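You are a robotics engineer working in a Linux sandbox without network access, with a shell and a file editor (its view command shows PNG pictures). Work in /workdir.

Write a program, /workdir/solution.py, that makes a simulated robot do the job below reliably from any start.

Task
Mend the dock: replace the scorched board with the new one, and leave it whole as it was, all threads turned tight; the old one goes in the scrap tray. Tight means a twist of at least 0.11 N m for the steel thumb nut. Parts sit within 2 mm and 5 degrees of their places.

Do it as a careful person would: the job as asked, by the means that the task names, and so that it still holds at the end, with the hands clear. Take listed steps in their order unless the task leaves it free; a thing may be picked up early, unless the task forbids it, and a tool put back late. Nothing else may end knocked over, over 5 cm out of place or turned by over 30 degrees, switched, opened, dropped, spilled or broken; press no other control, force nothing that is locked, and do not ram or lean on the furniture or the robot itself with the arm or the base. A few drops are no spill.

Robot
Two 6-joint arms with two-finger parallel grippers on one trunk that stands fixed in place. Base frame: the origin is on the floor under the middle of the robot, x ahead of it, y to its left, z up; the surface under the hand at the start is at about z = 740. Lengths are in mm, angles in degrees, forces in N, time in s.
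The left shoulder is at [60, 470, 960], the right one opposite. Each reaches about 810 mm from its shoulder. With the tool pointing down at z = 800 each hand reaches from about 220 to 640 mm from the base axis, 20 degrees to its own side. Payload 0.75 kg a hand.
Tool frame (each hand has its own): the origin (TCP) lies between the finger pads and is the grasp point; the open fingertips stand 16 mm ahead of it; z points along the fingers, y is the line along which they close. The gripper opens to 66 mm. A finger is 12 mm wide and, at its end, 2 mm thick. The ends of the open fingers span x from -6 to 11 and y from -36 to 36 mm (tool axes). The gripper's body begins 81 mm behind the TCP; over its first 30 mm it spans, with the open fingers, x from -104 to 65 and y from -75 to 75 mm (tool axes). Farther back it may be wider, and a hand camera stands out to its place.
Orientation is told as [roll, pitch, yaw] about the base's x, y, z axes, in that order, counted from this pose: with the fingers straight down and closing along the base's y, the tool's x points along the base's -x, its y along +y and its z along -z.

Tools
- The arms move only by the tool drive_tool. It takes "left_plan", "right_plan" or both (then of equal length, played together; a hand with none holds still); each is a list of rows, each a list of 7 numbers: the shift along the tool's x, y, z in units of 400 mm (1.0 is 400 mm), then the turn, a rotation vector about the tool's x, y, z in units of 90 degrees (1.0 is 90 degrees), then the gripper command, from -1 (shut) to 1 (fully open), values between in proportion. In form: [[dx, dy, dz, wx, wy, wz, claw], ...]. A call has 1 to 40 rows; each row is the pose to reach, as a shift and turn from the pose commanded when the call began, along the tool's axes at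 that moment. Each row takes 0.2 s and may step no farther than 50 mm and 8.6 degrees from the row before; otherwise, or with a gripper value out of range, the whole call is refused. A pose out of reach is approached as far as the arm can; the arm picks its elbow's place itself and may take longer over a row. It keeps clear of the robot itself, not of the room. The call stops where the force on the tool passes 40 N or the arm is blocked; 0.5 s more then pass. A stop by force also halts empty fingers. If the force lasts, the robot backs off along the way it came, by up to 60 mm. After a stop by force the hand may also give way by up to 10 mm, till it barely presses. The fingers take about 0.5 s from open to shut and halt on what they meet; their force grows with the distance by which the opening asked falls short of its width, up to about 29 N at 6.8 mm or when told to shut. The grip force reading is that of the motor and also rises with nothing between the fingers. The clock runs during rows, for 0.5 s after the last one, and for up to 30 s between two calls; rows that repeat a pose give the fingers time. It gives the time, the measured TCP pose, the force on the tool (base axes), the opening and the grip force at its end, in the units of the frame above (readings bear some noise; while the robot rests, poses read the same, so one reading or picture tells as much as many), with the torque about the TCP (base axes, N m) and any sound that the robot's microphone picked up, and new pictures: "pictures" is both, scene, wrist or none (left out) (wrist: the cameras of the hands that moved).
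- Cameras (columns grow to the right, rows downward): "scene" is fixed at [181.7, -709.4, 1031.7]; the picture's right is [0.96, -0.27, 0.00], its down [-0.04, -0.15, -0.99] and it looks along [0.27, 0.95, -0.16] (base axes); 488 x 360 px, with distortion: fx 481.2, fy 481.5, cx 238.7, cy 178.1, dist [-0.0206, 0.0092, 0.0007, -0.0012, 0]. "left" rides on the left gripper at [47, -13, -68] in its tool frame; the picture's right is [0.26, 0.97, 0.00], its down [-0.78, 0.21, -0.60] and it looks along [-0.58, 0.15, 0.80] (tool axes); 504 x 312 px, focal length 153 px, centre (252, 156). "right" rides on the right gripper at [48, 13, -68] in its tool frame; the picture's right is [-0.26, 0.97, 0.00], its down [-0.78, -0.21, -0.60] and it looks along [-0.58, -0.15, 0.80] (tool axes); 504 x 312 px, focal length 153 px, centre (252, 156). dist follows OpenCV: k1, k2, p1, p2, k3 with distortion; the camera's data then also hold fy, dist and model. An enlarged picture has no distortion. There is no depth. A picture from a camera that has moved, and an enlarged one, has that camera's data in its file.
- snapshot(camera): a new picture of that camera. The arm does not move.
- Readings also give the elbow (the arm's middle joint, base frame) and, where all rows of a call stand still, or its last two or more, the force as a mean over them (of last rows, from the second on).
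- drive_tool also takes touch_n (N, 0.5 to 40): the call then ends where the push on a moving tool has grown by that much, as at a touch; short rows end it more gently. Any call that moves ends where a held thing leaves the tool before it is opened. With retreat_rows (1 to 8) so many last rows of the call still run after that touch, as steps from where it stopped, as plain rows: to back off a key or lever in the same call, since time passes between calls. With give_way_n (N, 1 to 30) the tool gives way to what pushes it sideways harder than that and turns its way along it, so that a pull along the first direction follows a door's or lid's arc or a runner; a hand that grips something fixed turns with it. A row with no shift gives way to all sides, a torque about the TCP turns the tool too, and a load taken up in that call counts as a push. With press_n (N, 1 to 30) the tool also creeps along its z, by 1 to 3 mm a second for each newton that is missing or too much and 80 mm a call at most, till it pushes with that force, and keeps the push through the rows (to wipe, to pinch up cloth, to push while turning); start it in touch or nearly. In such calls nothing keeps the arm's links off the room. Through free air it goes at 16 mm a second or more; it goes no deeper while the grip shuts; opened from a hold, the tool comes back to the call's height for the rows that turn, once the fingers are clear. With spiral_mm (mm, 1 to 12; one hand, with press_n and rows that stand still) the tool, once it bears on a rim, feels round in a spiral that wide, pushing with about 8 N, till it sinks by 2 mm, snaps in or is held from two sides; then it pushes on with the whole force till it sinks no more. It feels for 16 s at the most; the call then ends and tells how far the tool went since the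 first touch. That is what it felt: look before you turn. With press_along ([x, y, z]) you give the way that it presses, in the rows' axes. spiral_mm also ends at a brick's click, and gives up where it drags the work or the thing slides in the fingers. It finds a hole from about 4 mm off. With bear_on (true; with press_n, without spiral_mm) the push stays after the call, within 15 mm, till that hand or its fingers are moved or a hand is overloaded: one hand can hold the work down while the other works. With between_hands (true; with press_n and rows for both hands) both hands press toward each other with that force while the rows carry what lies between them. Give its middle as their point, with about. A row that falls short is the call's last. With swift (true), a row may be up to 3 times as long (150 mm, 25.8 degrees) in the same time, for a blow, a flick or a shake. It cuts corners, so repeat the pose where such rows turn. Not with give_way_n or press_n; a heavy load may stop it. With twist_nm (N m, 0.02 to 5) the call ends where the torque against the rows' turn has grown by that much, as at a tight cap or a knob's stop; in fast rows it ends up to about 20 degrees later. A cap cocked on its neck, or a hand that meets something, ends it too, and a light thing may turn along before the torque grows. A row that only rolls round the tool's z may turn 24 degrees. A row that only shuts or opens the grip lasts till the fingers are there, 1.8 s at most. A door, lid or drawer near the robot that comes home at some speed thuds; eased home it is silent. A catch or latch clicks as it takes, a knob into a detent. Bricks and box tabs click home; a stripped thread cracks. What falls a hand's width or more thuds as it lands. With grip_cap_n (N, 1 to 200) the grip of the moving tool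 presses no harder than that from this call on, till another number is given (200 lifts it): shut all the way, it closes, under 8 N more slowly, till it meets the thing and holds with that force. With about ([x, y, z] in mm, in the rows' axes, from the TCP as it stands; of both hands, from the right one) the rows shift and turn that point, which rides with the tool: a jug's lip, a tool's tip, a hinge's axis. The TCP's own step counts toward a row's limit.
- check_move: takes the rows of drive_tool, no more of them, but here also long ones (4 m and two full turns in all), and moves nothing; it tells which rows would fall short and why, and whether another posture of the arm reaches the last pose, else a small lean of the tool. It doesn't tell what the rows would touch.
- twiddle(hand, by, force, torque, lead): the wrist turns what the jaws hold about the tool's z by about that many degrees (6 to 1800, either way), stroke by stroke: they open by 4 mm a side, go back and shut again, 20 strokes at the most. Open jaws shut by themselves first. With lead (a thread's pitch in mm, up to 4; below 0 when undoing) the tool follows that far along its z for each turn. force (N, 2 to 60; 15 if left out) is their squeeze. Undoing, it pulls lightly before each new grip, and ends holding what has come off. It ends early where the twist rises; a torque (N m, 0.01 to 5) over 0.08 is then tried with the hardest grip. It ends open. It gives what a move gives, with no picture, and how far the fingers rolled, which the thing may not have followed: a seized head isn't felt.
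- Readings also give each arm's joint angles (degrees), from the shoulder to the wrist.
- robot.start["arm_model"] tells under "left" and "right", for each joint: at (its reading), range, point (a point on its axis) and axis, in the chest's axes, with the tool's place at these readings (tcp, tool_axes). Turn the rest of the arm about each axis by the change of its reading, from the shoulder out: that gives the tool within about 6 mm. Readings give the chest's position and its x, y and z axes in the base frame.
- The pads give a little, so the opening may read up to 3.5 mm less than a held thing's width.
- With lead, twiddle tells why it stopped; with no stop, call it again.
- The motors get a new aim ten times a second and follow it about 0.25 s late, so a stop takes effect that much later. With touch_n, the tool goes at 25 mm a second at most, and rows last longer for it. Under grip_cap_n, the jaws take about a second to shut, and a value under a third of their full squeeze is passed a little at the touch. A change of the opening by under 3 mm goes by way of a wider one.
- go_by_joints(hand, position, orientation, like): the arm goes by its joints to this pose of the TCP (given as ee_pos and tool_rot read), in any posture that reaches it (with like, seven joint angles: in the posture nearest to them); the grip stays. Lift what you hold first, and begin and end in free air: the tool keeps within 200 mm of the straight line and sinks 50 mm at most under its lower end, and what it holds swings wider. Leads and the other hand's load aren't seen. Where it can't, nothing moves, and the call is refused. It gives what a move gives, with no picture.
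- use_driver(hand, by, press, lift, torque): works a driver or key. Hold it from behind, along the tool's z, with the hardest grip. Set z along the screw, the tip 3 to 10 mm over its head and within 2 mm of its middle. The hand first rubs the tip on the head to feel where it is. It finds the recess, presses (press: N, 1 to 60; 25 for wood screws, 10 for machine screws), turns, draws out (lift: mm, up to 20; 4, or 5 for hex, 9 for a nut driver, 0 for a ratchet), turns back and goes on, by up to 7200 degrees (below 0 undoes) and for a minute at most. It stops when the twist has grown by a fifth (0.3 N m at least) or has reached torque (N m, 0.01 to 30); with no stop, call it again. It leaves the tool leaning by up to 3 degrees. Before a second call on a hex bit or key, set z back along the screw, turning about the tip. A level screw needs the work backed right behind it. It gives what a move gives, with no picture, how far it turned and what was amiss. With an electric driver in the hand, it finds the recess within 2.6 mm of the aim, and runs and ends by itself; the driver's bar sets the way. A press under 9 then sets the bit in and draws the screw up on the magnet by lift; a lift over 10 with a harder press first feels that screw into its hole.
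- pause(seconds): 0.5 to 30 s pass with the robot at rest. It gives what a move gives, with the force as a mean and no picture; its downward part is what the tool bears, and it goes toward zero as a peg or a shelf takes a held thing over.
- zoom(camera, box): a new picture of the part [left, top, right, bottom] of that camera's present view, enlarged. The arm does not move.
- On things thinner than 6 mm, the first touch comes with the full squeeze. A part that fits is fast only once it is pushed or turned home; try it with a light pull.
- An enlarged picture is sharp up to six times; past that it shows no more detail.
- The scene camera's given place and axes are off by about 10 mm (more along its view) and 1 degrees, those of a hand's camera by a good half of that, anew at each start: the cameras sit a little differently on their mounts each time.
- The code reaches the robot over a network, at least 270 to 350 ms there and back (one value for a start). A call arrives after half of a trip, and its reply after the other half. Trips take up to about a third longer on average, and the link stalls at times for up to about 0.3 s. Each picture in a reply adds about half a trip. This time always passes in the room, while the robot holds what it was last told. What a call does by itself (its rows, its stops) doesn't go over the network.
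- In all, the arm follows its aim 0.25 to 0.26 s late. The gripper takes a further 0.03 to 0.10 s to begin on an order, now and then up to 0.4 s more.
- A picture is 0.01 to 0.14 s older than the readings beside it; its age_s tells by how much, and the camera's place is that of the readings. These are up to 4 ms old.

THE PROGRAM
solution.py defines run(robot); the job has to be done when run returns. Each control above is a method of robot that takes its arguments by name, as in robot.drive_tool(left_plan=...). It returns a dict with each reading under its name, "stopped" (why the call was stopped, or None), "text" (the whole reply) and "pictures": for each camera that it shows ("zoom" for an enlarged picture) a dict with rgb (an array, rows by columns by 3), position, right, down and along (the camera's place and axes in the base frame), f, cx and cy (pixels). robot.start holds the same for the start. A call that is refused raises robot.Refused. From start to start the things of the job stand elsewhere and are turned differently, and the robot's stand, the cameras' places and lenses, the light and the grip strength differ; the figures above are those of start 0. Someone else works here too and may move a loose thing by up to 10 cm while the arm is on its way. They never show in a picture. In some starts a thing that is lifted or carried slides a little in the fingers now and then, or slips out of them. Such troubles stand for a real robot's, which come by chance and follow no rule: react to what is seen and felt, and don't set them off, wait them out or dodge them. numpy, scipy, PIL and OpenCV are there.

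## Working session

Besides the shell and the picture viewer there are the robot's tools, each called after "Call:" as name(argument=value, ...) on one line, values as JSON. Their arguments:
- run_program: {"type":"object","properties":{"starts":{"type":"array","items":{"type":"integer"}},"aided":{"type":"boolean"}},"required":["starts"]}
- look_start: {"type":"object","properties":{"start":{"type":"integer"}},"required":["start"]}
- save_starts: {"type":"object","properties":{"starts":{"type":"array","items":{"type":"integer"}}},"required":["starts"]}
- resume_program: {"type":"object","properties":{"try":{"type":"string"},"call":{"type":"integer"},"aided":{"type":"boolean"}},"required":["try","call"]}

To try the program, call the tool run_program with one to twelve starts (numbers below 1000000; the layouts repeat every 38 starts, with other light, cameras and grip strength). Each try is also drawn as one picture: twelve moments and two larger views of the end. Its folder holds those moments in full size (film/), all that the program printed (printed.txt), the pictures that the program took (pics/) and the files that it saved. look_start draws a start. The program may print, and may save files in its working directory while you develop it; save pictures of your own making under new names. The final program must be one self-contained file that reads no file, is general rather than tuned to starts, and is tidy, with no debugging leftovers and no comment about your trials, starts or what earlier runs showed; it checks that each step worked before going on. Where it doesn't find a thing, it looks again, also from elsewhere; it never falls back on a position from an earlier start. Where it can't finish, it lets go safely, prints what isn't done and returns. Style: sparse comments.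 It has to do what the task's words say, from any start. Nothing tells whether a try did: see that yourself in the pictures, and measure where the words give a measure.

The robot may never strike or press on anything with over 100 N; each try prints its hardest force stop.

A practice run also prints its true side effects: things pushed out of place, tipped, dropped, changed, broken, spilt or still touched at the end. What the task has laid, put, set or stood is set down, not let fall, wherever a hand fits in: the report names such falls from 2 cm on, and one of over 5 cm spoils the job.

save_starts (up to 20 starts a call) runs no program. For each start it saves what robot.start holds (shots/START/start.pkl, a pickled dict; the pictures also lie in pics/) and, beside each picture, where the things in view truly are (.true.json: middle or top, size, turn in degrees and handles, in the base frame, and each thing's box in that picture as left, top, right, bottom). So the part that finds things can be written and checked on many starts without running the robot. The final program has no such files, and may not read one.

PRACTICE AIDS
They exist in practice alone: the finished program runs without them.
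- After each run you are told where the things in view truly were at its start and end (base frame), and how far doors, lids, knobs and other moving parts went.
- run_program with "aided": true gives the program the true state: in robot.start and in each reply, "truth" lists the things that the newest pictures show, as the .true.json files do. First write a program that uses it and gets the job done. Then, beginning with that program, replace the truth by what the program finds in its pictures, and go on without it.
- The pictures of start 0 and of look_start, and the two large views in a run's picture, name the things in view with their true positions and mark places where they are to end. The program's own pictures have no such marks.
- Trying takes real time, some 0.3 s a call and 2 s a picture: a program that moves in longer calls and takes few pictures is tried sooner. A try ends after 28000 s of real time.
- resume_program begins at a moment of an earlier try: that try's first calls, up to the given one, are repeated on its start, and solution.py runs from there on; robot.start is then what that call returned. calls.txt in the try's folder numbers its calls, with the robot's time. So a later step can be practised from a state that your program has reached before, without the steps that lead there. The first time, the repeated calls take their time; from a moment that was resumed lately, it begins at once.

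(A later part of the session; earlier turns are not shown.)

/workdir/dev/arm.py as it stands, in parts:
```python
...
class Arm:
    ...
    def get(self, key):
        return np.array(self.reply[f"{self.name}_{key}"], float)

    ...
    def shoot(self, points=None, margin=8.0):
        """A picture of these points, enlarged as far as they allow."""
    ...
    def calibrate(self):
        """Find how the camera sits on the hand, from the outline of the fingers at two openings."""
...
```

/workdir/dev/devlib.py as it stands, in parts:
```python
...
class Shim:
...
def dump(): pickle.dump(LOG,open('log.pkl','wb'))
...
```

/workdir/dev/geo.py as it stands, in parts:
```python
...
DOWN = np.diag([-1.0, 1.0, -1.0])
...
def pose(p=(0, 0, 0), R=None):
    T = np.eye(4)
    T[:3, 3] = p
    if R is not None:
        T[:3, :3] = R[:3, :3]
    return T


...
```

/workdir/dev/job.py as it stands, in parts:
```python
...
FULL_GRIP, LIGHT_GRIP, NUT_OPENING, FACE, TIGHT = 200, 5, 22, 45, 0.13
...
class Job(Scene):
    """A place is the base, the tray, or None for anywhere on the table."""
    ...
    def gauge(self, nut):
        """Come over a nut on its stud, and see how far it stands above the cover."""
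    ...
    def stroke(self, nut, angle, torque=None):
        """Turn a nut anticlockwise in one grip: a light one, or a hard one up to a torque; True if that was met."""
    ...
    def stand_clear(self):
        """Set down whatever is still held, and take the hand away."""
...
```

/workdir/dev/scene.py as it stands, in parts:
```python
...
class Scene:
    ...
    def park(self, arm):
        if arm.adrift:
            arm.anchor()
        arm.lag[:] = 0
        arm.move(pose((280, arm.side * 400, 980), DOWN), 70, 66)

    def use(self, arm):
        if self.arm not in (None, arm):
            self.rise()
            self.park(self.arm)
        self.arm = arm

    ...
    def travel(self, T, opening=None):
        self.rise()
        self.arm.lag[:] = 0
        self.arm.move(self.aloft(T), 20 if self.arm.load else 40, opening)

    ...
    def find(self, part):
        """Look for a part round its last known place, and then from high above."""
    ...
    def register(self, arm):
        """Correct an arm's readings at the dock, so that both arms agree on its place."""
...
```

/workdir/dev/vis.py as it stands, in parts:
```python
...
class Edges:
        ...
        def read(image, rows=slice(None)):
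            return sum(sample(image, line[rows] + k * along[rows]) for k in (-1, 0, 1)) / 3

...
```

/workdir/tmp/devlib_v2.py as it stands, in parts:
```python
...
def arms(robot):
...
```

```bash
cd /workdir; sed -n 1120,1440p solution.py
```

```text
            for y in (240, 120, 0):
                self.travel(pose((340, arm.side * y, 860), DOWN))
                if arm.calibrate():
                    break
            if self.cover.T is None:
                self.find(self.cover)
                self.use(arm)
            self.register(arm)
            for view in self.overviews(arm):
                self.free |= self.table_in(view, self.free | self.base.covers(self.base.T, CELLS, 60))
                for part in (self.tray, self.new):
                    if part.T is None or part.T[1, 3] * arm.side > 0:
                        self.spot(part, view)
        for part in (self.tray, self.new):
            if part.T is None:
                self.find(part)
            self.use(min(self.arms, key=lambda arm: norm(part.T[:3, 3] - arm.shoulder)))
            with suppress(Moved):
                self.visit(part, self.over(part.T, 120))

    def spots(self, part):
        """Poses for a part on bare table, and how little each is to be liked."""
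        free = self.free.copy()
        for other in self.resting(part):
            free &= ~other.covers(other.T, CELLS, (38, 16) if other is self.base else 5)
        room = cv2.distanceTransform(np.pad(free, 1).astype(np.uint8), cv2.DIST_L2, 5)[1:-1, 1:-1] * CELL
        cells = CELLS[::4, ::4][room[::4, ::4] > 25]
        poses = flat(*cells.T[:, :, None], np.arange(0, 1 if part.round else 360, 30)).reshape(-1, 4, 4)
        spine = np.linspace(-0.5, 0.5, 3) * (part.size[0] - part.size[1])
        probes = poses[:, None, :2, 3] + spine[:, None] * poses[:, None, :2, 0]
        index = np.clip(np.rint((probes - CELLS[0, 0, :2]) / CELL).astype(int), 0, np.subtract(room.shape, 1))
        margin = room[index[..., 0], index[..., 1]].min(1) - max(0.7 * part.size[1], 20)
        away = (poses - self.base.T)[:, :2, 3]
        cost = 2 * ramp(margin, 40, 10) + norm(away) / 400 + 3 * ramp(away[:, 0], 0, 80)
        return poses[margin > 10], cost[margin > 10]


# ---------------------------------------------------------------- moving parts

HOUSING = np.array([(x, y, -81) for x in (-104, 65) for y in (-75, -25, 25, 75)] + [(52, 0, -58)], float)
FULL_GRIP, LIGHT_GRIP, NUT_OPENING, FACE, TIGHT = 200, 5, 22, 45, 0.13
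ROOMY = TRUNK_FRONT + 92
PINCH = np.array([NUT_HOLD.offset, 0, TIP - 4])
Move = namedtuple("Move", "cost arm grasp target final")


def grasp_at(height, offset, lean, turn):
    """The hand in a part's frame, with its fingertips at this height."""
    dip = 4 * np.cos(np.radians(lean)) + 5 * np.sin(np.radians(abs(lean)))
    return flat(0, 0, height + dip, turn) @ pose(R=rot(-lean * Y) @ DOWN) @ pose((-offset, 0, 4 - TIP))


def facing(part, arm, T):
    """A round part is taken to face away from the arm's shoulder."""
    return flat(T[..., 0, 3], T[..., 1, 3], T[..., 2, 3], arm.bearing(T)) if part.round else T


class Job(Scene):
    """A place is the base, the tray, or None for anywhere on the table."""

    berth, stop, tried = None, None, ()

    def effort(self, part, arm, grasp, T, slack=0.0):
        """The arm's strain with the part at these poses; infinite where the hand's housing would meet something."""
        hand = facing(part, arm, T) @ grasp
        strain = arm.strain(hand, slack)
        if tilt_of(grasp) < 168 and np.isfinite(strain).any():
            points = np.swapaxes(hand[..., :3, :3] @ HOUSING.T + hand[..., :3, 3:], -1, -2)
            for other in self.resting(part):
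                low = points[..., 2] < other.T[2, 3] + other.size[2] + 11 - slack
                above = other.covers(other.T, points, (10 if other is self.base else 30) - slack)
                strain = np.where((low & above).any(-1), np.inf, strain)
        return strain

    def grasps(self, part):
        """Each arm and grasp for a part, and how little it is to be liked for its lean or for having failed."""
        if part.round:
            ways = [(0, lean, (lean / 10) ** 2) for lean in range(0, 37, 2)]
            ways += [(turn, lean, 4 - lean / 8) for turn in (-70, 70) for lean in (0, -16, -28) if not part.fitted]
        else:
            ways = [(turn, lean, (lean / 20) ** 2) for turn in (0, 180) for lean in range(-24, 41, 4)]
        for arm in self.arms:
            for turn, lean, cost in ways:
                grasp = grasp_at(part.hold.height, part.hold.offset, lean, turn)
                like = sum(move.arm is arm and norm(rotvec(grasp @ inv(move.grasp))) < 7 for move in self.tried[1:])
                yield arm, grasp, cost + like

    def targets(self, part, place):
        if place is None:
            poses, costs = self.spots(part)
            for kept in (self.berth, self.stop):
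                if part.round and kept is not None:
                    costs = costs + 5 * self.cover.covers(kept, poses[:, :3, 3], 55)
            if part is self.cover and self.berth is not None:
                costs = costs + norm((poses - self.berth)[:, :2, 3]) / 15 + np.abs(yaw_of(poses @ inv(self.berth))) / 20
            return poses, costs + (0 if part.round else np.abs(wrap(yaw_of(poses) - yaw_of(part.T))) / 150)
        if place is self.base:
            return (place.T @ part.seat)[None], np.zeros(1)
        x, yaw, flip = (v.ravel() for v in np.meshgrid((0, -8, 8), (0, -10, 10, -20, 20), (0, 180)))
        return place.T @ flat(x, 0, TRAY_FLOOR, yaw + flip), np.abs(x) / 20 + (yaw / 18) ** 2

    def best_move(self, part, place, shunned=()):
        """A part's next move: to the place, or to a stop on the table from which another grasp gets it there."""
        if self.arm.load is part:
            ways, slack = [(self.arm, inv(self.arm.held), 0.0)], 8.0
        else:
            ways, slack = [(arm, grasp, cost + self.effort(part, arm, grasp, part.T) + 0.2 * (arm is not self.arm))
                           for arm, grasp, cost in self.grasps(part)], 0.0

        def moves(poses, costs, final):
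            for arm, grasp, cost in ways:
                if np.isfinite(cost) and len(poses):
                    total = cost + costs + self.effort(part, arm, grasp, poses, slack if place and final else 0.0)
                    yield Move(total.min(), arm, grasp, facing(part, arm, poses[total.argmin()]), final)

        poses, costs = self.targets(part, place)
        for T in shunned:
            costs = np.where(norm((poses - T)[:, :2, 3]) < 40, np.inf, costs)
        options = [Move(np.inf, None, None, None, False), *moves(poses, costs, True)]
        if place and min(move.cost for move in options) > 5:
            stops, stop_costs = self.targets(part, None)
            onward = np.full(len(stops), np.inf)
            for arm, grasp, cost in self.grasps(part):
                cost += (costs + self.effort(part, arm, grasp, poses)).min()
                if np.isfinite(cost):
                    onward = np.minimum(onward, cost + self.effort(part, arm, grasp, stops, -8.0))
            options += moves(stops, stop_costs + onward + 1, False)
        return min(options, key=lambda move: move.cost)

    def choose_berth(self):
        """Choose a place for the cover that leaves a way for both boards; True if there is one."""
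        cover, home, tried, ways = self.cover, self.cover.T, [], []
        self.berth = None
        while len(tried) < 12:
            aside = self.best_move(cover, None, tried)
            if aside.cost + 5 >= min((way[0] for way in ways), default=np.inf):
                break
            tried.append(aside.target)
            cover.T = aside.target
            fit = self.best_move(self.new, self.base)
            cost = aside.cost + fit.cost + (self.best_move(self.old, self.tray).cost if self.old.fitted else 2)
            cover.T = home
            if np.isfinite(cost):
                ways.append((cost, aside.target, None if fit.final else fit.target))
        _, self.berth, self.stop = min(ways, key=lambda way: way[0], default=(None,) * 3)
        return bool(ways)

    def plan(self, part, place):
        best = self.best_move(part, place)
        if best.arm is None:
            raise Hopeless(f"no arm can take the {part.name} where it must go")
        return best

    def hover(self, part, hand, opening):
        """Come to rest a little above the pose that hand() gives, and look at the part from there."""
        self.visit(part, hand(), opening)
        self.travel(shifted(hand(), 34 * Z))
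        self.arm.move(shifted(hand(), 22 * Z), 5)
        self.sight(part, 1.5 * FINE, ROUGH)

    def approach(self, part, grasp):
        """Bring the open fingers round a part."""
        arm = self.arm

        def hand(height=0.0):
            return facing(part, arm, part.T) @ pose(height * Z) @ grasp

        self.hover(self.face if part.fitted else part, hand, part.hold.opening)
        arm.descend([hand(18), hand(14)])
        self.sight(part, FINE, ROUGH)
        arm.move(hand(13))
        arm.settle(1.5)
        arm.descend([hand(4), hand()])
        if arm.error()[2] < -3:
            raise Failure(f"the fingers met something beside the {part.name}")
        arm.settle(1.2, height=2.0)

    def check_hold(self):
        """Make sure that the load is in the fingers, and see how it sits there."""
        arm, part = self.arm, self.arm.load
        slight, large = np.array([(2, 2, 2, 1, 3, 1), (6, 3, 8, 3, 15, 3)]) * (1, 1, 1, 1, 1, 0.01 if part.round else 1)
        best = Fit(None)
        for height, doubt in ((0, slight), (0, large), (5, large), (-5, large)):
            if best.merit < 0.66 and abs(arm.gap - part.hold.gap) < 4:
                found = arm.see(part.shape, shifted(arm.T @ arm.held, height * Z), doubt, in_hand=True)
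                best = max(best, found, key=lambda f: f.merit)
        if best.merit < 0.58:
            raise Failure(f"the {part.name} does not sit in the fingers")
        arm.held = inv(arm.T) @ best.T

    def close_on(self, part):
        arm = self.arm
        before = arm.error()
        arm.grip(0, grip_cap_n=FULL_GRIP)
        if abs(arm.gap - part.hold.gap) > 3:
            arm.grip(part.hold.opening)
            raise Failure(f"the fingers missed the {part.name}")
        arm.held = inv(arm.T) @ facing(part, arm, part.T)
        arm.held[1, 3] = 0.0
        if part.fitted:
            arm.ease((arm.error() - before) * (1, 1, 0))

    def take(self, part, grasp):
        if part.round and part.fitted:
            self.unscrew(part)
        else:
            self.approach(part, grasp)
        self.close_on(part)
        if part.fitted and part.round:
            self.try_lift(part)
        elif part.fitted and part is self.cover:
            self.arm.draw_up(part.hold.entry - 3)
        elif part.fitted:
            self.draw_off(part)
        self.arm.load, part.fitted = part, False
        self.rise()
        self.check_hold()

    def nudge(self, part):
        """Slide a part away from the trunk, with shut fingers in its frame or behind its coil."""
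        away = part.T[:3, 1] * np.sign(part.T[0, 1])
        there = shifted(part.T, away * (ROOMY - part.T[0, 3]) / max(away[0], 0.5))
        behind, height = (3, COVER_TOP - 1) if part is self.cover else (26, 6)
        hooks = [shifted(grasp_at(height, PAD_X, lean, -yaw_of(part.T)), -behind * np.sign(part.T[0, 1]) * Y)
                 for lean in range(-8, -37, -4)]
        ways = [(self.effort(part, arm, hook, np.array([part.T, there]), 3).sum() - tilt_of(hook) / 10, arm, hook)
                for arm in self.arms for hook in hooks]
        cost, arm, hook = min(ways, key=lambda way: way[0])
        if np.isinf(cost) or any(other.covers(other.T, part.area(there), 8).any() for other in (self.base, self.tray)):
            raise Hopeless(f"the {part.name} lies too near the trunk")
        push = (there - part.T)[:3, 3]
        self.use(arm)
        self.visit(part, part.T @ hook, 66)
        hand = part.T @ hook
        self.travel(hand, 2)
        arm.descend([shifted(hand, height * Z) for height in (25, 14, 9)])
        arm.follow([(hand, 2), (shifted(hand, push + 6 * away), 3), (shifted(hand, push + 3 * Z), 3)])
        part.T = shifted(part.T, push)
        self.visit(part, self.over(part.T, 90), part.hold.opening)

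    def drags_dock(self, start, height):
        """Lift a board this far from where the hand was; True if the dock then hangs on it by the pins."""
        arm, rest = self.arm, self.base.T
        arm.lift(start[2, 3] + height)
        tipped = rest @ turned(np.eye(4), 1.3 * height * X, np.array([0, -28, -7]))
        view = arm.shoot(self.base.area(rest, 8))
        level = arm.see(BASE, rest, (4, 4, 2, 0.5, 0.5, 1), view=view)
        tipped = arm.see(BASE, tipped, (4, 4, 3, 4, 2, 2), view=view)
        return tipped.merit > level.merit and tilt_of(tipped.T) > 3.5

    def draw_off(self, part):
        """Lift a board off its pins, on which it binds if the hand strays lengthwise."""
        arm, lengthwise, aside = self.arm, self.base.T[:3, 0], 0.0
        for _ in range(6):
            down, start, arm.load = arm.goal, arm.T, part
            arm.move(shifted(down, 5 * Z + aside * lengthwise), 2)
            if not any(self.drags_dock(start, height) for height in (4.5, 9.5)):
                return
            aside -= 1.5 * np.sign((arm.T - start)[:3, 3] @ lengthwise)
            arm.lower(down, np.arange(4, -6, -2.0))
            self.release(part.T, part.hold.opening)
            arm.settle(1.0)
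            self.close_on(part)
        arm.grip(part.hold.opening)
        raise Failure(f"the {part.name} binds on its pins")

    def release(self, T, opening):
        """Let go of the load, which rests at T."""
        arm = self.arm
        arm.ease(arm.error()[2] * Z)
        arm.grip(opening)
        arm.load.T, arm.load = T, None

    def is_bare(self, part, T):
        arm, points = self.arm, part.area(T, 14, 4)
        self.travel(arm.vantage(points, self.aloft(T @ inv(arm.held))))
        view = arm.shoot(points)
        pixels = view.project(points)
        shown = view.inside(pixels)
        for step in ((-9, -9), (-9, 9), (9, -9), (9, 9)):
            shown &= np.isinf(view.cast(arm.bodies(arm.T) + self.around(part, T), pixels + step)[0])
        coloured = sample(np.max(view.colour, axis=0), pixels[None])[0] > 0.6
        return (shown & coloured).sum() < 2

    def set_down(self, part, T, tray=None):
        arm = self.arm
        self.travel(T @ inv(arm.held))
        arm.move(shifted(T @ inv(arm.held), 26 * Z), 6)
        self.check_hold()
        if tray:
            inside = inv(tray.T) @ T
            self.sight(tray, 1.5 * FINE, ROUGH)
            T = tray.T @ inside
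        hand = T @ inv(arm.held)
        arm.descend([shifted(hand, height * Z) for height in (20, 10)])
        borne = arm.lower(hand, np.arange(8, -18, -2.0))
        if (arm.T - hand)[2, 3] > 4:
            # Friction in the joints can feel like an early touch.
            borne = arm.lower(arm.goal, np.arange(-2, -24, -2.0))
        if not borne:
            raise Failure(f"nothing bears the {part.name}")
        rest = arm.T @ arm.held
        if (rest - T)[2, 3] > 10:
            self.free &= ~part.covers(T, CELLS)
            raise Failure(f"something lies under the {part.name}")
        arm.correct(shifted(arm.T, (T - rest)[2, 3] * Z))
        self.release(flat(*rest[:2, 3], T[2, 3], yaw_of(rest)), part.hold.opening)
        arm.move(shifted(arm.goal, 26 * Z), 4)
        self.sight(part, FINE, ROUGH)

    def aim(self, part):
        """Look once more at the pins or the stud that the load is to go over; True if they were where expected."""
        before = self.base.T
        if part is self.new:
            self.sight(self.base, np.array([6, 6, 3, 0.2, 0.2, 0.2]), ROUGH)
        elif part.round:
            foot = before @ pose(part.seat[0, 3] * X)
            tip = apply(foot, STUD_TOP * Z)
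            found, likeness = self.arm.shoot(circle(*tip[:2], 12, tip[2])).against_teal((STUD, foot), tip)
            if likeness > 0.5:
                self.put_dock(shifted(before, found - tip))
```

```bash
cd /workdir; sed -n 1440,1740p solution.py
```

```text
                self.put_dock(shifted(before, found - tip))
            if likeness < 0.8:
                return False
        return norm((self.base.T - before)[:3, 3]) < 3

    def work_down(self, part, seat):
        """Lower the load; where it lands on top of its pins or studs, draw it across them, lane by lane."""
        arm, entry, holes = self.arm, part.hold.entry, part.hold.holes
        outward, across = flat(0, 0, 0, arm.bearing(seat))[:3, :2].T
        width = 0.9 if part.round else 1.5

        def heights():
            return (apply(arm.T @ arm.held, holes) - apply(seat, holes))[:, 2]

        for lane, back in ((0, 0.3), (0, 2), (1, 2), (-1, 2), (2, 2), (-2, 2)):
            hand = shifted(seat, width * (lane * across - back * outward)) @ inv(arm.held)
            arm.move(shifted(hand, (entry + 3) * Z), 2)
            arm.settle(0.6, apply(arm.held, holes))
            arm.lower(hand, np.arange(entry + 1, -9, -2.0))
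            if heights().mean() > 0.4 * entry and arm.drag(outward, width * (back + 2.5)):
                arm.lower(arm.goal, np.arange(-2, -entry - 9, -2.0))
            self.check_hold()
            centred = norm((arm.T @ arm.held - seat)[:2, 3]) < 3 * width
            if centred and np.abs(heights()).max() < 0.5 * entry and np.ptp(heights()) < 3:
                return True
            arm.ease(arm.error())
            arm.draw_up(entry + 1 - min(heights().min(), entry))
        return False

    def insert(self, part):
        """Put the load over its pins or studs."""
        arm, entry = self.arm, part.hold.entry

        def seat():
            return facing(part, arm, self.base.T @ part.seat)

        def hand(height):
            return shifted(seat(), height * Z) @ inv(arm.held)

        for _ in range(3):
            self.recall(self.base)
            if part is not self.cover:
                self.visit(self.face, hand(0))
            self.travel(hand(entry + 34))
            for _ in range(3):
                arm.move(hand(entry + (26 if part.round else 14)), 4)
                self.check_hold()
                if self.aim(part):
                    break
            arm.descend([hand(entry + 9), hand(entry + 5)])
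            self.check_hold()
            if self.work_down(part, seat()):
                self.release(seat(), NUT_OPENING if part.round else part.hold.opening)
                part.fitted = True
                return
            if part.round:
                self.try_lift(part)
            self.rise()
        raise Failure(f"the {part.name} would not go on")

    def put(self, part, place):
        """Set the load down; True if that is at the place."""
        for _ in range(4):
            move = self.plan(part, place)
            if move.final and place is self.base:
                self.insert(part)
                return True
            if move.final and place is self.tray:
                self.visit(place, move.target @ move.grasp)
                move = self.plan(part, place)
                if move.final:
                    self.set_down(part, move.target, place)
                    return True
            self.recall(self.base)
            if self.is_bare(part, move.target):
                self.set_down(part, move.target)
                return move.final
            self.free &= ~part.covers(move.target, CELLS, 10)
        raise Failure(f"there is no room for the {part.name}")

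    def recover(self, part):
        """After a failed step, empty the hand and learn where the part is."""
        arm = self.arm
        if arm.load:
            arm.grip(0)
            if abs(arm.gap - part.hold.gap) < 4:
                self.put(part, None)
                return
        arm.grip(max(part.hold.opening, arm.gap))
        if arm.load:
            last = arm.T @ arm.held
            arm.load, part.T = None, flat(*last[:2, 3], TABLE_TOP, yaw_of(last))
            self.find(part)
        self.rise()

    def shift(self, part, place):
        """Move a part once; True if it is then at the place."""
        if part.fitted and place is self.base:
            return True
        if not self.arm.load:
            if place is self.tray and place.covers(place.T, part.area(part.T)).all():
                return True
            if part is self.cover and place and part.T[2, 3] > TABLE_TOP + 1:
                return self.shift(part, None) and False
            if not part.round and self.best_move(part, place).arm is None:
                if part.T[0, 3] < ROOMY - 10:
                    return self.nudge(part)
                if part.colour == GREEN and self.choose_berth():
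                    self.bring(self.cover, None)
            move = self.plan(part, place)
            self.tried += (move,)
            self.use(move.arm)
            if part is self.cover and place and move.final:
                # The cover will hide the base from the hand that carries it.
                self.hover(self.base, lambda: self.base.T @ move.grasp, part.hold.opening)
            self.take(part, move.grasp)
        return self.put(part, place)

    def bring(self, part, place):
        failed, self.tried = False, ()
        for _ in range(8):
            try:
                if failed:
                    self.recover(part)
                failed = False
                if self.shift(part, place):
                    if part.round and place:
                        self.screw(part)
                    return
            except Hopeless:
                raise
            except Failure as failure:
                print(f"Trying again: {failure}.")
                failed = not isinstance(failure, Moved)
        raise Failure(f"too many tries with the {part.name} failed")

    # ------------------------------------------------------------ the thumb nuts

    def spindle(self, nut):
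        """The pose of the hand that turns a nut, leaning no more than keeps the elbow bent."""
        arm, height = self.arm, COVER_TOP + 3.5 + 0.4 * (nut.seat[2, 3] - COVER_TOP)
        tips = flat(*nut.T[:2, 3], self.base.T[2, 3] + height, arm.bearing(nut.T))
        for lean in range(30):
            hand = tips @ pose(4 * Z, rot(-lean * Y) @ DOWN) @ pose(-PINCH)
            if norm(apply(arm.as_read(hand), -WRIST * Z) - arm.shoulder) < 564 + lean:
                break
        return hand

    def note_height(self, nut, height):
        nut.seat[2, 3] = COVER_TOP + np.clip(height, 0, THREAD)
        self.put_dock(self.base.T)

    def gauge(self, nut):
        """Come over a nut on its stud, and see how far it stands above the cover."""
        arm = self.arm
        for last in (False, False, True):
            arm.grip(max(NUT_OPENING, arm.opening))
            self.visit(self.cover, self.spindle(nut), NUT_OPENING)
            self.travel(shifted(self.spindle(nut), 34 * Z))
            for height, doubt in ((24, 9), (13, 4)):
                arm.descend([shifted(self.spindle(nut), height * Z)])
                found = arm.see(NUT, nut.T, (doubt, doubt, 4, 0.3, 0.3, 0.01), self.around(nut))
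                if found.merit < 0.7:
                    self.find(nut)
                    raise Moved("a thumb nut was not seen on its stud")
                self.put_dock(shifted(self.base.T, (found.T - nut.T)[:3, 3] * (1, 1, 0)))
            slant = arm.first_skews.setdefault(nut, arm.skew) @ arm.skew.T
            if last or tilt_of(slant) < 1.7:
                return (found.T - self.base.T)[2, 3] - COVER_TOP
            self.reseat(slant[:, 2])

    def reseat(self, downhill):
        """Push the dock, with the open fingers astride it, off a stop of its holder that it has ridden up on."""
        turning, move, across = self.arm, self.plan(self.cover, None), self.base.T[:3, 1]
        self.use(move.arm)
        self.approach(self.cover, shifted(move.grasp, -8 * Z))
        hand = self.arm.goal
        self.arm.follow([(shifted(hand, 13 * np.sign(downhill @ across) * across), 1), (hand, 1.5)])
        self.use(turning)

    def pinch(self, hand, force):
        """Take a new grip on a nut, turning the hand to this pose where the open fingers clear the cover's frame."""
        arm = self.arm
        if arm.opening != NUT_OPENING:
            arm.grip(NUT_OPENING)
        arm.lift(hand[2, 3] + 8, 3)
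        arm.move(shifted(hand, 10 * Z))
        arm.descend([shifted(hand, 3 * Z), hand])
        arm.settle(2.0, height=2.0)
        arm.way[1] = 0.15
        arm.grip(0, grip_cap_n=force)

    def stroke(self, nut, angle, torque=None):
        """Turn a nut anticlockwise in one grip: a light one, or a hard one up to a torque; True if that was met."""
        arm = self.arm
        start, *arc = arm.arc(self.spindle(nut), PINCH, np.linspace(-angle / 2, angle / 2, 17), abs(angle) == FACE)
        self.pinch(start, FULL_GRIP if torque else LIGHT_GRIP)
        met = arm.follow([(T, 30) for T in arc], **({"twist_nm": torque} if torque else {}))
        if abs(arm.gap - nut.hold.gap) > 3:
            raise Failure("the fingers slid off a thumb nut")
        self.note_height(nut, nut.seat[2, 3] - COVER_TOP + PITCH * angle / 360)
        return met

    def spin(self, nut, height):
        """Run a loose nut to this height; odd numbers of its faces bring each new grip onto two of them."""
        while faces := round((height + COVER_TOP - nut.seat[2, 3]) / PITCH * 360 / FACE):
            self.stroke(nut, np.sign(faces) * FACE * max(n for n in (1, 3, 5, 7) if n <= abs(faces)))

    def unscrew(self, nut):
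        """End with the nut in the grip: let go at the thread's end, it may catch again."""
        self.gauge(nut)
        for doubt in (0.9, 1.6, 2.0):
            while nut.seat[2, 3] < COVER_TOP + 0.15:
                self.stroke(nut, FACE, 0.6)
            self.spin(nut, THREAD - 0.1)
            height = self.gauge(nut)
            if height > THREAD - doubt:
                self.spin(nut, THREAD)
                return self.stroke(nut, FACE)
            self.note_height(nut, height if height > 2 else 0)
        raise Failure("a thumb nut would not come undone")

    def try_lift(self, nut):
        """Lift a nut till its stud shows under it, and put it back if the dock comes along instead."""
        arm, down, arm.load = self.arm, self.arm.goal, nut
        arm.draw_up(self.base.T[2, 3] + STUD_TOP + 10 - (arm.T @ arm.held)[2, 3])
        stud = np.vstack([circle(nut.seat[0, 3], 0, 1.6, z) for z in np.arange(COVER_TOP, STUD_TOP)])
        view = arm.shoot(apply(self.base.T, stud), 20)
        pixels = view.project(apply(self.base.T, stud))
        shown = np.isinf(view.cast(arm.bodies(arm.T), pixels)[0])
        teal = sample(view.colour[TEAL], pixels[None])[0] > 0.35
        if (shown & teal).sum() > 0.85 * shown.sum():
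            # Tipping has drawn the dock off the far stops of its holder.
            down = shifted(down, 2.5 * unit((self.base.T - nut.T)[:3, 3] * (1, 1, 0)))
            arm.descend([shifted(down, height * Z) for height in (11, 8, 6)])
            arm.lower(down, np.arange(4, -9, -2.0))
            self.release(nut.T, NUT_OPENING)
            nut.fitted = True
            self.note_height(nut, THREAD - 0.2)
            raise Failure("a thumb nut was caught on its thread")

    def screw(self, nut):
        self.gauge(nut)
        for _ in range(3):
            self.stroke(nut, -FACE)
            self.spin(nut, 0)
            height = self.gauge(nut)
            if height < THREAD / 2:
                return self.tighten(nut)
            self.note_height(nut, height - 1)
        raise Failure("a thumb nut would not run down its thread")

    def tighten(self, nut):
        """Turn a nut till it has borne the twist twice; the harder stroke may be more than the grip can give."""
        for _ in range(30):
            if self.stroke(nut, -FACE, TIGHT):
                twist = next((t for t in (1.6 * TIGHT, TIGHT) if self.stroke(nut, -FACE, t)), None)
                if twist and self.gauge(nut) < THREAD / 2:
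                    print(f"A thumb nut is down and has borne {twist:.2f} N m.")
                    return self.rise()
        raise Failure("a thumb nut would not come tight")

    def stand_clear(self):
        """Set down whatever is still held, and take the hand away."""
        arm = self.arm or self.arms[0]
        with suppress(Failure):
            if arm.load:
                self.put(arm.load, None)
        with suppress(Failure):
            if arm.load:
                arm.lower(arm.goal, np.arange(-3, TABLE_TOP - arm.goal[2, 3], -3.0))
        with suppress(Failure):
            arm.grip(min(66, arm.gap + 10))
            arm.load = None
            self.use(None)

    def steps(self):
        first, second = self.nuts
        return [("find the things", self.survey),
                ("choose a place for the cover", self.choose_berth),
                ("take off the first thumb nut", lambda: self.bring(first, None)),
                ("take off the second thumb nut", lambda: self.bring(second, None)),
                ("lift off the cover", lambda: self.bring(self.cover, None)),
                ("put the scorched board in the tray", lambda: self.bring(self.old, self.tray)),
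                ("fit the new board", lambda: self.bring(self.new, self.base)),
                ("put the cover back", lambda: self.bring(self.cover, self.base)),
                ("tighten the second thumb nut", lambda: self.bring(second, self.base)),
                ("tighten the first thumb nut", lambda: self.bring(first, self.base))]


def run(robot):
    job = Job(robot)
    steps = job.steps()
    try:
        while steps:
            steps[0][1]()
            steps.pop(0)
        print("The dock is mended.")
    except Exception as failure:
        print(f"Stopped: {failure}. Not done: {', '.join(name for name, _ in steps)}.")
    job.stand_clear()
```

```bash
cd /workdir; cat tmp/cs.py; ls runs/067_start1015 runs/067_start1015/film; ls runs/067_start1015/pics | head -5; ls runs/067_start1015/pics | wc -l; sed -n 1,3p runs/067_start1016/calls.txt; grep -n "twist" runs/067_start1016/calls.txt | cut -c1-200 | tail -30
```

```text
# contact sheet of a run's saved pictures: cs.py cols width RUN[:from:to]...
import sys,glob,cv2,numpy as np,os
cols,w=int(sys.argv[1]),int(sys.argv[2]); ims=[]
for a in sys.argv[3:]:
    r,*rng=a.split(':'); lo,hi=map(int,rng) if rng else (1,99999)
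    fs=sorted(glob.glob(f'/workdir/runs/{r}/pics/*.png'),key=lambda f:int(os.path.basename(f).split('_')[0]))
    for f in fs:
        n=int(os.path.basename(f).split('_')[0])
        if lo<=n<=hi:
            im=cv2.resize(cv2.imread(f),(w,w*312//504),interpolation=cv2.INTER_AREA)
            for c,t in (((0,0,0),3),((0,255,255),1)): cv2.putText(im,f'{r[9:]}:{n}',(2,11),0,0.38,c,t)
            ims.append(im)
while len(ims)%cols: ims.append(0*ims[0])
cv2.imwrite('/workdir/tmp/a.png',np.vstack([np.hstack(ims[k:k+cols]) for k in range(0,len(ims),cols)]))
runs/067_start1015:
calls.txt
film
film.png
pics
printed.txt
solution.py

runs/067_start1015/film:
00_0s.png
01_39s.png
02_85s.png
03_122s.png
04_175s.png
05_280s.png
06_386s.png
07_594s.png
08_695s.png
09_814s.png
10_1001s.png
11_1146s.png
000_left.json
000_left.png
000_right.json
000_right.png
000_scene.json
254
1 1.0 s go_by_joints
2 3.8 s drive_tool
3 4.9 s go_by_joints
```

```bash
cd /workdir; python3 tmp/cs.py 12 130 067_start1015:430:500 067_start1018:440:530 067_start1019:430:520 067_start1020:420:510 067_start1021:420:500
```

```text
(no output)
```

View /workdir/tmp/a.png

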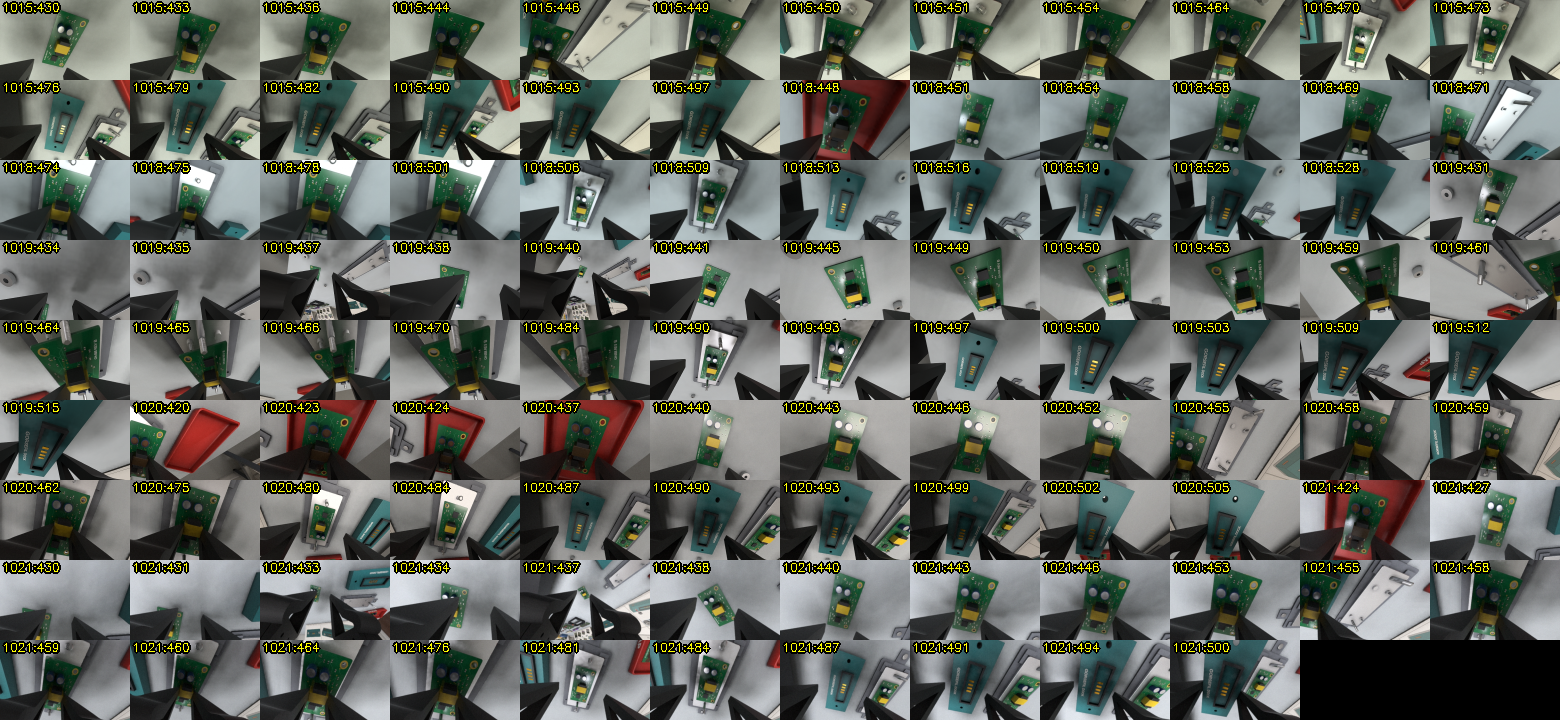

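```bash
cd /workdir; ls runs/067_start1014/pics | grep png | awk -F_ '$1>400 && $1<470' | tr '\n' ' '; python3 tmp/cs.py 3 504 067_start1015:473:473 067_start1018:509:509 067_start1019:493:493 067_start1020:484:484 067_start1021:484:484 067_start1014:432:446
```

```text
402_zoom.png 405_zoom.png 413_zoom.png 416_zoom.png 418_zoom.png 420_zoom.png 424_zoom.png 425_zoom.png 437_zoom.png 440_zoom.png 443_zoom.png 447_zoom.png 453_zoom.png 455_zoom.png 458_zoom.png 459_zoom.png 462_zoom.png 
```

View /workdir/tmp/a.png

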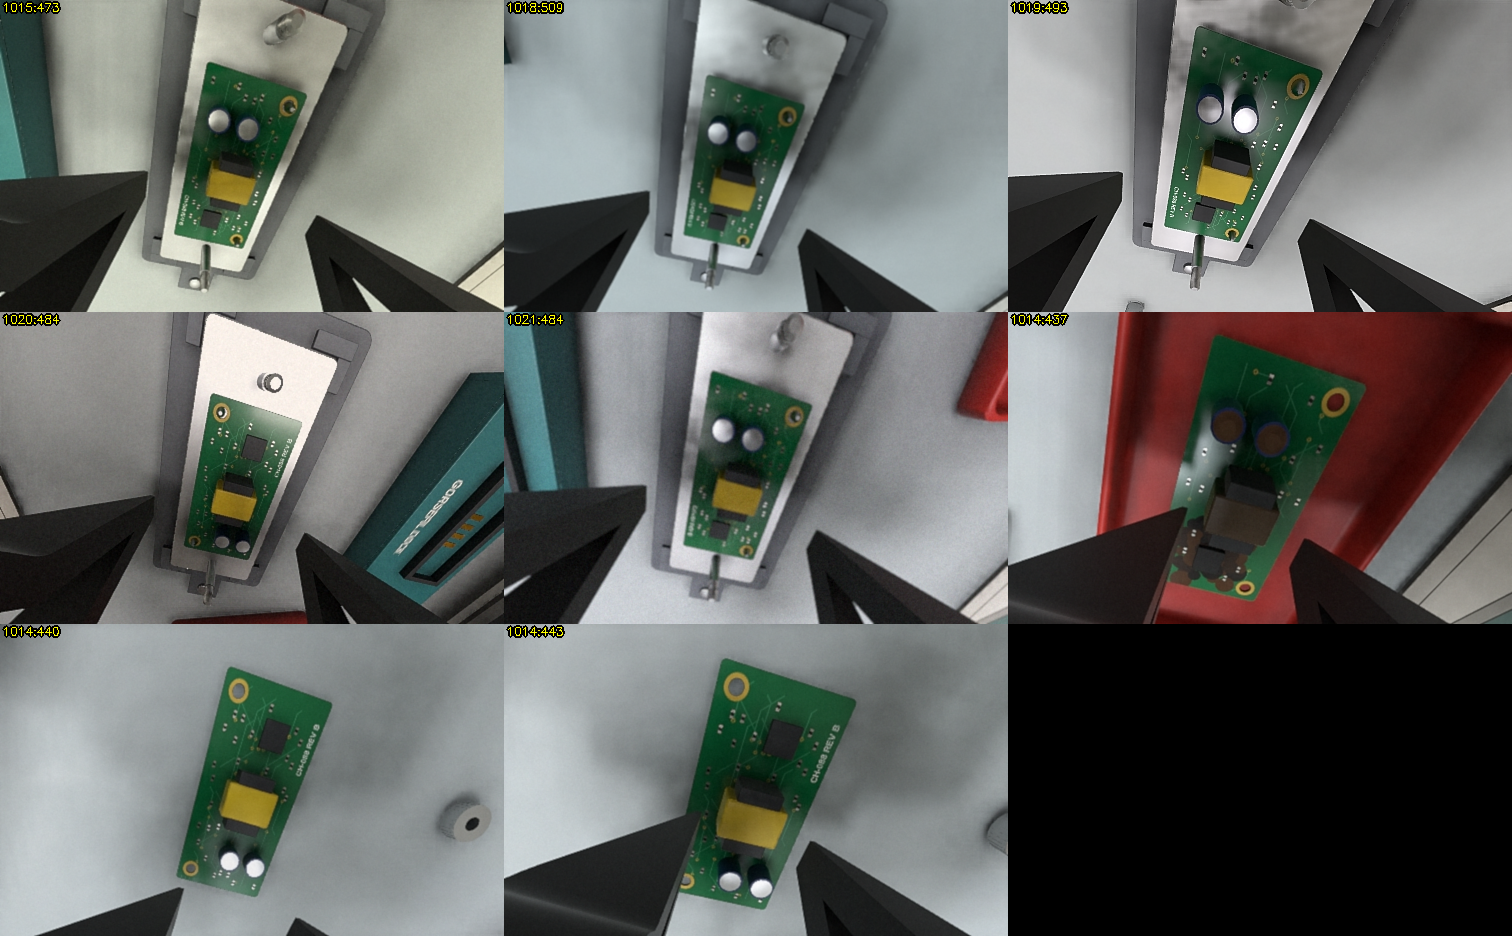

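```bash
cd /workdir; cat dev/devrun.py; echo -----; cat dev/devlib.py | head -120; echo ----; cat dev/build.py; tail -3 runs/067_start1016/calls.txt
```

```text
def run(robot):
    job, done = restore(robot, Job)
    try:
        for name, step in job.steps()[done:]:
            job.done = done
            say("STEP", name)
            step()
            done += 1
            save(job, done)
    except Failure as failure:
        print("FAILED", name, failure)
    finally:
        dump()
    job.stand_clear()
    dump()
-----
from scene import *  #DEV
import pickle,base64
np.set_printoptions(precision=2,suppress=True,linewidth=200)
KEYS='offset skew goal opening lag command wanted way mount tint adrift reading held'.split()
TRUTH=[[]]
class Shim:
    def __init__(s,robot,start): s.robot,s.start=robot,start
    def __getattr__(s,k): return getattr(s.robot,k)
def log_call(self,control,arguments):
    r=self.reply
    LOG.append((control,self.name,{k:v for k,v in arguments.items() if "plan" not in k},{k:v for k,v in r.items() if k!="pictures"},self.T,self.goal,dict(wanted=self.wanted,command=self.command,way=self.way.copy(),lag=self.lag.copy(),reading=self.reading)))
    if r.get('truth'): TRUTH[0]=r['truth']
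    extra=[l.replace('; the commanded pose is now the measured one','') for l in r["text"].split("\n") if not l.startswith(("left_","right_","chest","time")) and "joints allow" not in l]
    f=lambda v:'('+' '.join('%.1f'%x for x in v)+')'
    say(f"  [{len(LOG)}] {r['time']} {self.name[0]}",f(apply(self.T,TIP*Z)),"e"+f(-self.error()),f(rotvec(self.T@inv(self.goal))),"F"+f(self.get("contact_force")),"Tz",self.get("wrist_torque")[2],"q7",self.get("joint angles")[6],"gap",self.gap,*extra)
def log_zoom(self,reply):
    if reply.get('truth'): TRUTH[0]=reply['truth']
    p=dict(reply['pictures']['zoom']); p['rgb']=cv2.imencode('.png',np.ascontiguousarray(p['rgb']))[1]
    LOG.append(("zoom",self.name,p,dict(mount=self.mount,gap=self.gap,tint=self.tint,truth=reply.get("truth"),reading=self.reading,fits=[]),self.T,self.goal))
_out=[]
def say(*a):
    if not _out: _out.append(open('trace.txt','w'))
    _print(*a,file=_out[0],flush=True)
_print=print
def print(*a):
    say(*a)
    if not str(a[0]).startswith('  '): _print(*a)
def restore(robot,cls):
    if not STATE: return cls(robot),0
    st=pickle.loads(base64.b64decode(STATE))
    j=cls(Shim(robot,st['start'])); LOG.extend([('old',)]*st['n'])
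    for x,d in zip(j.arms,st['arms']): x.__dict__.update(d)
    for x,d in zip(j.parts,st['parts']): x.__dict__.update(d)
    for x in j.arms: x.corrections={j.parts[k]:v for k,v in x.corrections.items()}; x.load=x.load and j.parts[x.load]
    j.arm=j.arms[st['arm']]; j.free=st['free']; j.berth,j.stop=st.get('berth',(None,None))
    return j,st['step']+('berth' not in st)
def save(j,step):
    robot=j.arms[0].robot
    start={k:v for k,v in robot.start.items() if k!='pictures'}; start['pictures']={k:{**robot.start['pictures'][k],'rgb':np.zeros((312,504,3),np.uint8)} for k in ('left','right')}
    pickle.dump(dict(n=len(LOG),step=step,start=start,arm=j.arms.index(j.arm),free=j.free,berth=(j.berth,j.stop),parts=[{k:getattr(p,k) for k in ('T','seat','fitted')} for p in j.parts],
        arms=[{**{k:getattr(x,k) for k in KEYS},'corrections':{j.parts.index(k):v for k,v in x.corrections.items()},'load':x.load and j.parts.index(x.load),'reply':{k:v for k,v in x.reply.items() if k!='pictures'}} for x in j.arms]),open(f'state_{len(LOG)}.pkl','wb')); say('STATE',len(LOG),step,j.arm.reply['time']); tr()
def dump(): pickle.dump(LOG,open('log.pkl','wb'))
def shape_name(s):
    return next((k for k,v in globals().items() if v is s),'?')
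def note(arm,shape,T,doubt,others,spread,found):
    l=next(l for l in LOG[::-1] if l[0]=='zoom')
    l[3]['fits'].append(dict(shape=shape_name(shape),T=T,doubt=doubt,spread=spread,gain=found.matches[0][0].view.gain if found.matches else 1,others=[(shape_name(s),t) for s,t in others],found=found.T,score=found.score,support=found.support))
    f=lambda v:'('+' '.join('%.1f'%x for x in v)+')'
    say(f"    <{len(LOG)}> {shape_name(shape)} {found.score:.2f} {found.support:.2f} at",f(found.T[:3,3]),'%.1f tilt %.1f'%(yaw_of(found.T),tilt_of(found.T)),'moved',f((found.T-T)[:3,3]),f(rotvec(found.T@inv(T))))
def tr():
    if TRUTH[0]: say('      TRUE',*['%s(%d %d %d;%d,%s)'%(t['name'].replace('dock ','')[:3],*t['centre'],t['yaw'],t.get('tilt')) for t in TRUTH[0] if 'centre' in t and any(n in t['name'] for n in ('nut','board','tray','base','cover'))])
----
import sys,re,base64
final='--final' in sys.argv
state=[a[8:] for a in sys.argv if a.startswith('--state=')]
mods=[a for a in sys.argv[1:] if not a.startswith('--')]
out=''
for m in ['geo','shape','vis','models','arm','scene']+mods:
    t=''
    for l in open(f'/workdir/dev/{m}.py'):
        if '#DEV' in l and (final or re.match(r'from \w+ import \*',l)): continue
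        t+=l
    out+=t.strip('\n')+'\n\n\n'
if state: out+='STATE=%r\n'%base64.b64encode(open(state[0],'rb').read())
elif not final: out+='STATE=None\n'
compile(out,'solution.py','exec')
open('/workdir/solution.py','w').write(out.rstrip('\n')+'\n')
858 1364.6 s drive_tool
859 1366.1 s drive_tool
860 1370.1 s drive_tool
```

```bash
cd /workdir; python3 tmp/cs.py 14 112 067_start1022:330:660
```

```text
(no output)
```

View /workdir/tmp/a.png

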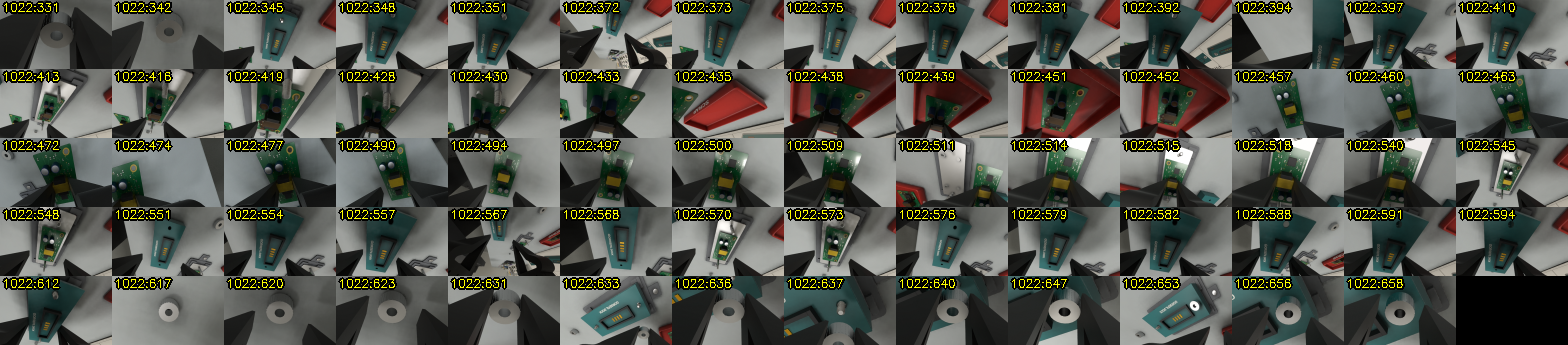

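```bash
cd /workdir; python3 tmp/cs.py 14 112 067_start1022:660:840
cat > dev/proof.py <<'EOF'
def run(robot):
    job = Job(robot)
    arm = job.arms[1]
    for a in job.arms[::-1]:
        job.park(a)
    job.use(arm)
    job.travel(pose((340, 240, 860), DOWN))
    arm.calibrate()
    job.find(job.cover)
    job.register(arm)
    def show(tag):
        arm.shoot()
        _print(tag, arm.reply["stopped"], arm.get("wrist_torque")[2], ['%s %s' % (t['centre'], t['yaw']) for t in TRUTH[0] if 'nut' in t['name'] and 'centre' in t])
    for nut in job.nuts[::-1]:
        _print('height', job.gauge(nut))
        show('before')
        for angle, twist in ((-FACE, 0.11), (-FACE, 0.11), (FACE, 0.06), (FACE, 0.11)):
            met = job.stroke(nut, angle, twist)
            show(f'{angle} {twist} {met}')
    job.stand_clear()
    dump()
EOF
cd dev; python3 build.py devlib job proof
```

```text
(no output)
```

View /workdir/tmp/a.png

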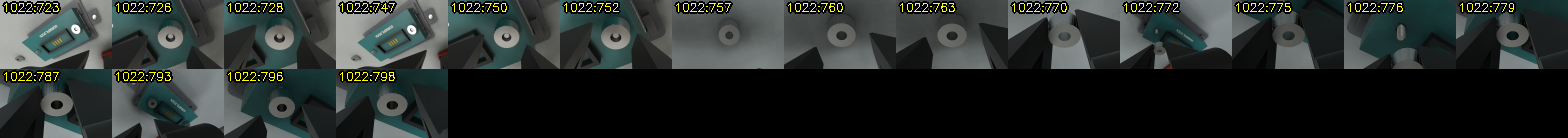

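Call:
resume_program(try="067_start1016", call=860, aided=true)

```text
start 1016: the program crashed; ended at 1370 s after 0 calls; force stops 0; side effects: none; picture: runs/068_start1016/film.png
truly, at the start (base frame, mm): new board middle [370.0, -113.0, 748.0], turned -116.0 degrees; dock cover middle [480.0, 95.0, 768.0], turned -90.0 degrees; steel thumb nut middle [480.0, 150.0, 784.0], turned -90.0 degrees; steel thumb nut middle [480.0, 45.0, 784.0], turned -90.0 degrees; scrap tray top [588.0, 205.0, 744.0], turned -86.0 degrees; dock base middle [480.0, 95.0, 766.0], turned -90.0 degrees; scrap tray middle [588.0, 205.0, 750.0], turned -86.0 degrees
truly, at the end (base frame, mm): new board middle [481.0, 96.0, 765.0], turned -90.0 degrees; dock cover middle [480.0, 95.0, 768.0], turned -91.0 degrees; steel thumb nut middle [481.0, 150.0, 784.0], turned 26.0 degrees; steel thumb nut middle [480.0, 45.0, 784.0], turned -90.0 degrees; scorched board middle [591.0, 206.0, 752.0], turned -87.0 degrees; scrap tray top [588.0, 205.0, 744.0], turned -86.0 degrees; middle frame middle [590.0, -430.0, 751.0], turned -92.0 degrees; dock base middle [480.0, 95.0, 766.0], turned -90.0 degrees; scrap tray middle [588.0, 205.0, 750.0], turned -86.0 degrees
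Traceback (most recent call last):
  File "solution.py", line 1817, in run
    job = Job(robot)
  File "solution.py", line 886, in __init__
    self.arms, self.arm = [Arm(robot, "right"), Arm(robot, "left")], None
                           ~~~^^^^^^^^^^^^^^^^
  File "solution.py", line 570, in __init__
    picture = robot.start["pictures"][name]
              ~~~~~~~~~~~~~~~~~~~~~~~^^^^^^
KeyError: 'right'
```

```bash
cd /workdir/dev; python3 - <<'EOF'
t=open('proof.py').read()
t=t.replace("    job = Job(robot)\n","""    start = dict(robot.start)
    start['pictures'] = {k: robot.snapshot(camera=k)['pictures'][k] for k in ('left', 'right')}
    job = Job(Shim(robot, start))
""")
open('proof.py','w').write(t)
EOF
python3 build.py devlib job proof
```

```text
(no output)
```

Call:
resume_program(try="067_start1016", call=860, aided=true)

```text
start 1016: the program ran to its end; ended at 1522 s after 120 calls; force stops 0; side effects: none; picture: runs/069_start1016/film.png
truly, at the start (base frame, mm): new board middle [370.0, -113.0, 748.0], turned -116.0 degrees; dock cover middle [480.0, 95.0, 768.0], turned -90.0 degrees; steel thumb nut middle [480.0, 150.0, 784.0], turned -90.0 degrees; steel thumb nut middle [480.0, 45.0, 784.0], turned -90.0 degrees; scrap tray top [588.0, 205.0, 744.0], turned -86.0 degrees; dock base middle [480.0, 95.0, 766.0], turned -90.0 degrees; scrap tray middle [588.0, 205.0, 750.0], turned -86.0 degrees
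truly, at the end (base frame, mm): dock cover middle [479.0, 94.0, 768.0], turned -90.0 degrees; steel thumb nut middle [480.0, 150.0, 784.0], turned 27.0 degrees; steel thumb nut middle [480.0, 45.0, 784.0], turned -89.0 degrees; scorched board middle [591.0, 206.0, 752.0], turned -87.0 degrees; scrap tray top [588.0, 205.0, 744.0], turned -86.0 degrees; middle frame middle [590.0, -430.0, 751.0], turned -92.0 degrees; dock base middle [480.0, 95.0, 766.0], turned -90.0 degrees; scrap tray middle [588.0, 205.0, 750.0], turned -86.0 degrees
height -0.23771112024087415
before None -0.01 ['[481.0, 150.0, 784.0] 26.0', '[480.0, 45.0, 784.0] -90.0']
-45 0.11 True stopped in row 12 (left hand): the torque grew by the amount asked; the commanded pose is now the measured one -0.01 ['[480.0, 150.0, 784.0] 26.0', '[479.0, 45.0, 784.0] -90.0']
-45 0.11 True stopped in row 13 (left hand): the torque grew by the amount asked; the commanded pose is now the measured one -0.04 ['[480.0, 150.0, 784.0] 25.0', '[479.0, 45.0, 784.0] -90.0']
45 0.06 True stopped in row 8 (left hand): the torque grew by the amount asked; the commanded pose is now the measured one 0.07 ['[480.0, 150.0, 784.0] 26.0', '[480.0, 45.0, 784.0] -89.0']
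45 0.11 True stopped in row 9 (left hand): the torque grew by the amount asked; the commanded pose is now the measured one 0.02 ['[480.0, 150.0, 784.0] 27.0', '[480.0, 45.0, 784.0] -89.0']
height 0.2977801382294274
before None -0.01 ['[480.0, 150.0, 784.0] 27.0', '[480.0, 45.0, 784.0] -89.0']
-45 0.11 True stopped in row 3 (left hand): the torque grew by the amount asked; the commanded pose is now the measured one 0.0 ['[481.0, 150.0, 784.0] 26.0', '[480.0, 45.0, 784.0] -90.0']
-45 0.11 True stopped in row 3 (left hand): the torque grew by the amount asked; the commanded pose is now the measured one -0.04 ['[481.0, 150.0, 784.0] 26.0', '[480.0, 45.0, 784.0] -90.0']
45 0.06 True stopped in row 3 (left hand): the torque grew by the amount asked; the commanded pose is now the measured one 0.03 ['[480.0, 150.0, 784.0] 26.0', '[480.0, 45.0, 784.0] -89.0']
45 0.11 True stopped in row 3 (left hand): the torque grew by the amount asked; the commanded pose is now the measured one 0.01 ['[480.0, 150.0, 784.0] 27.0', '[480.0, 45.0, 784.0] -89.0']
```

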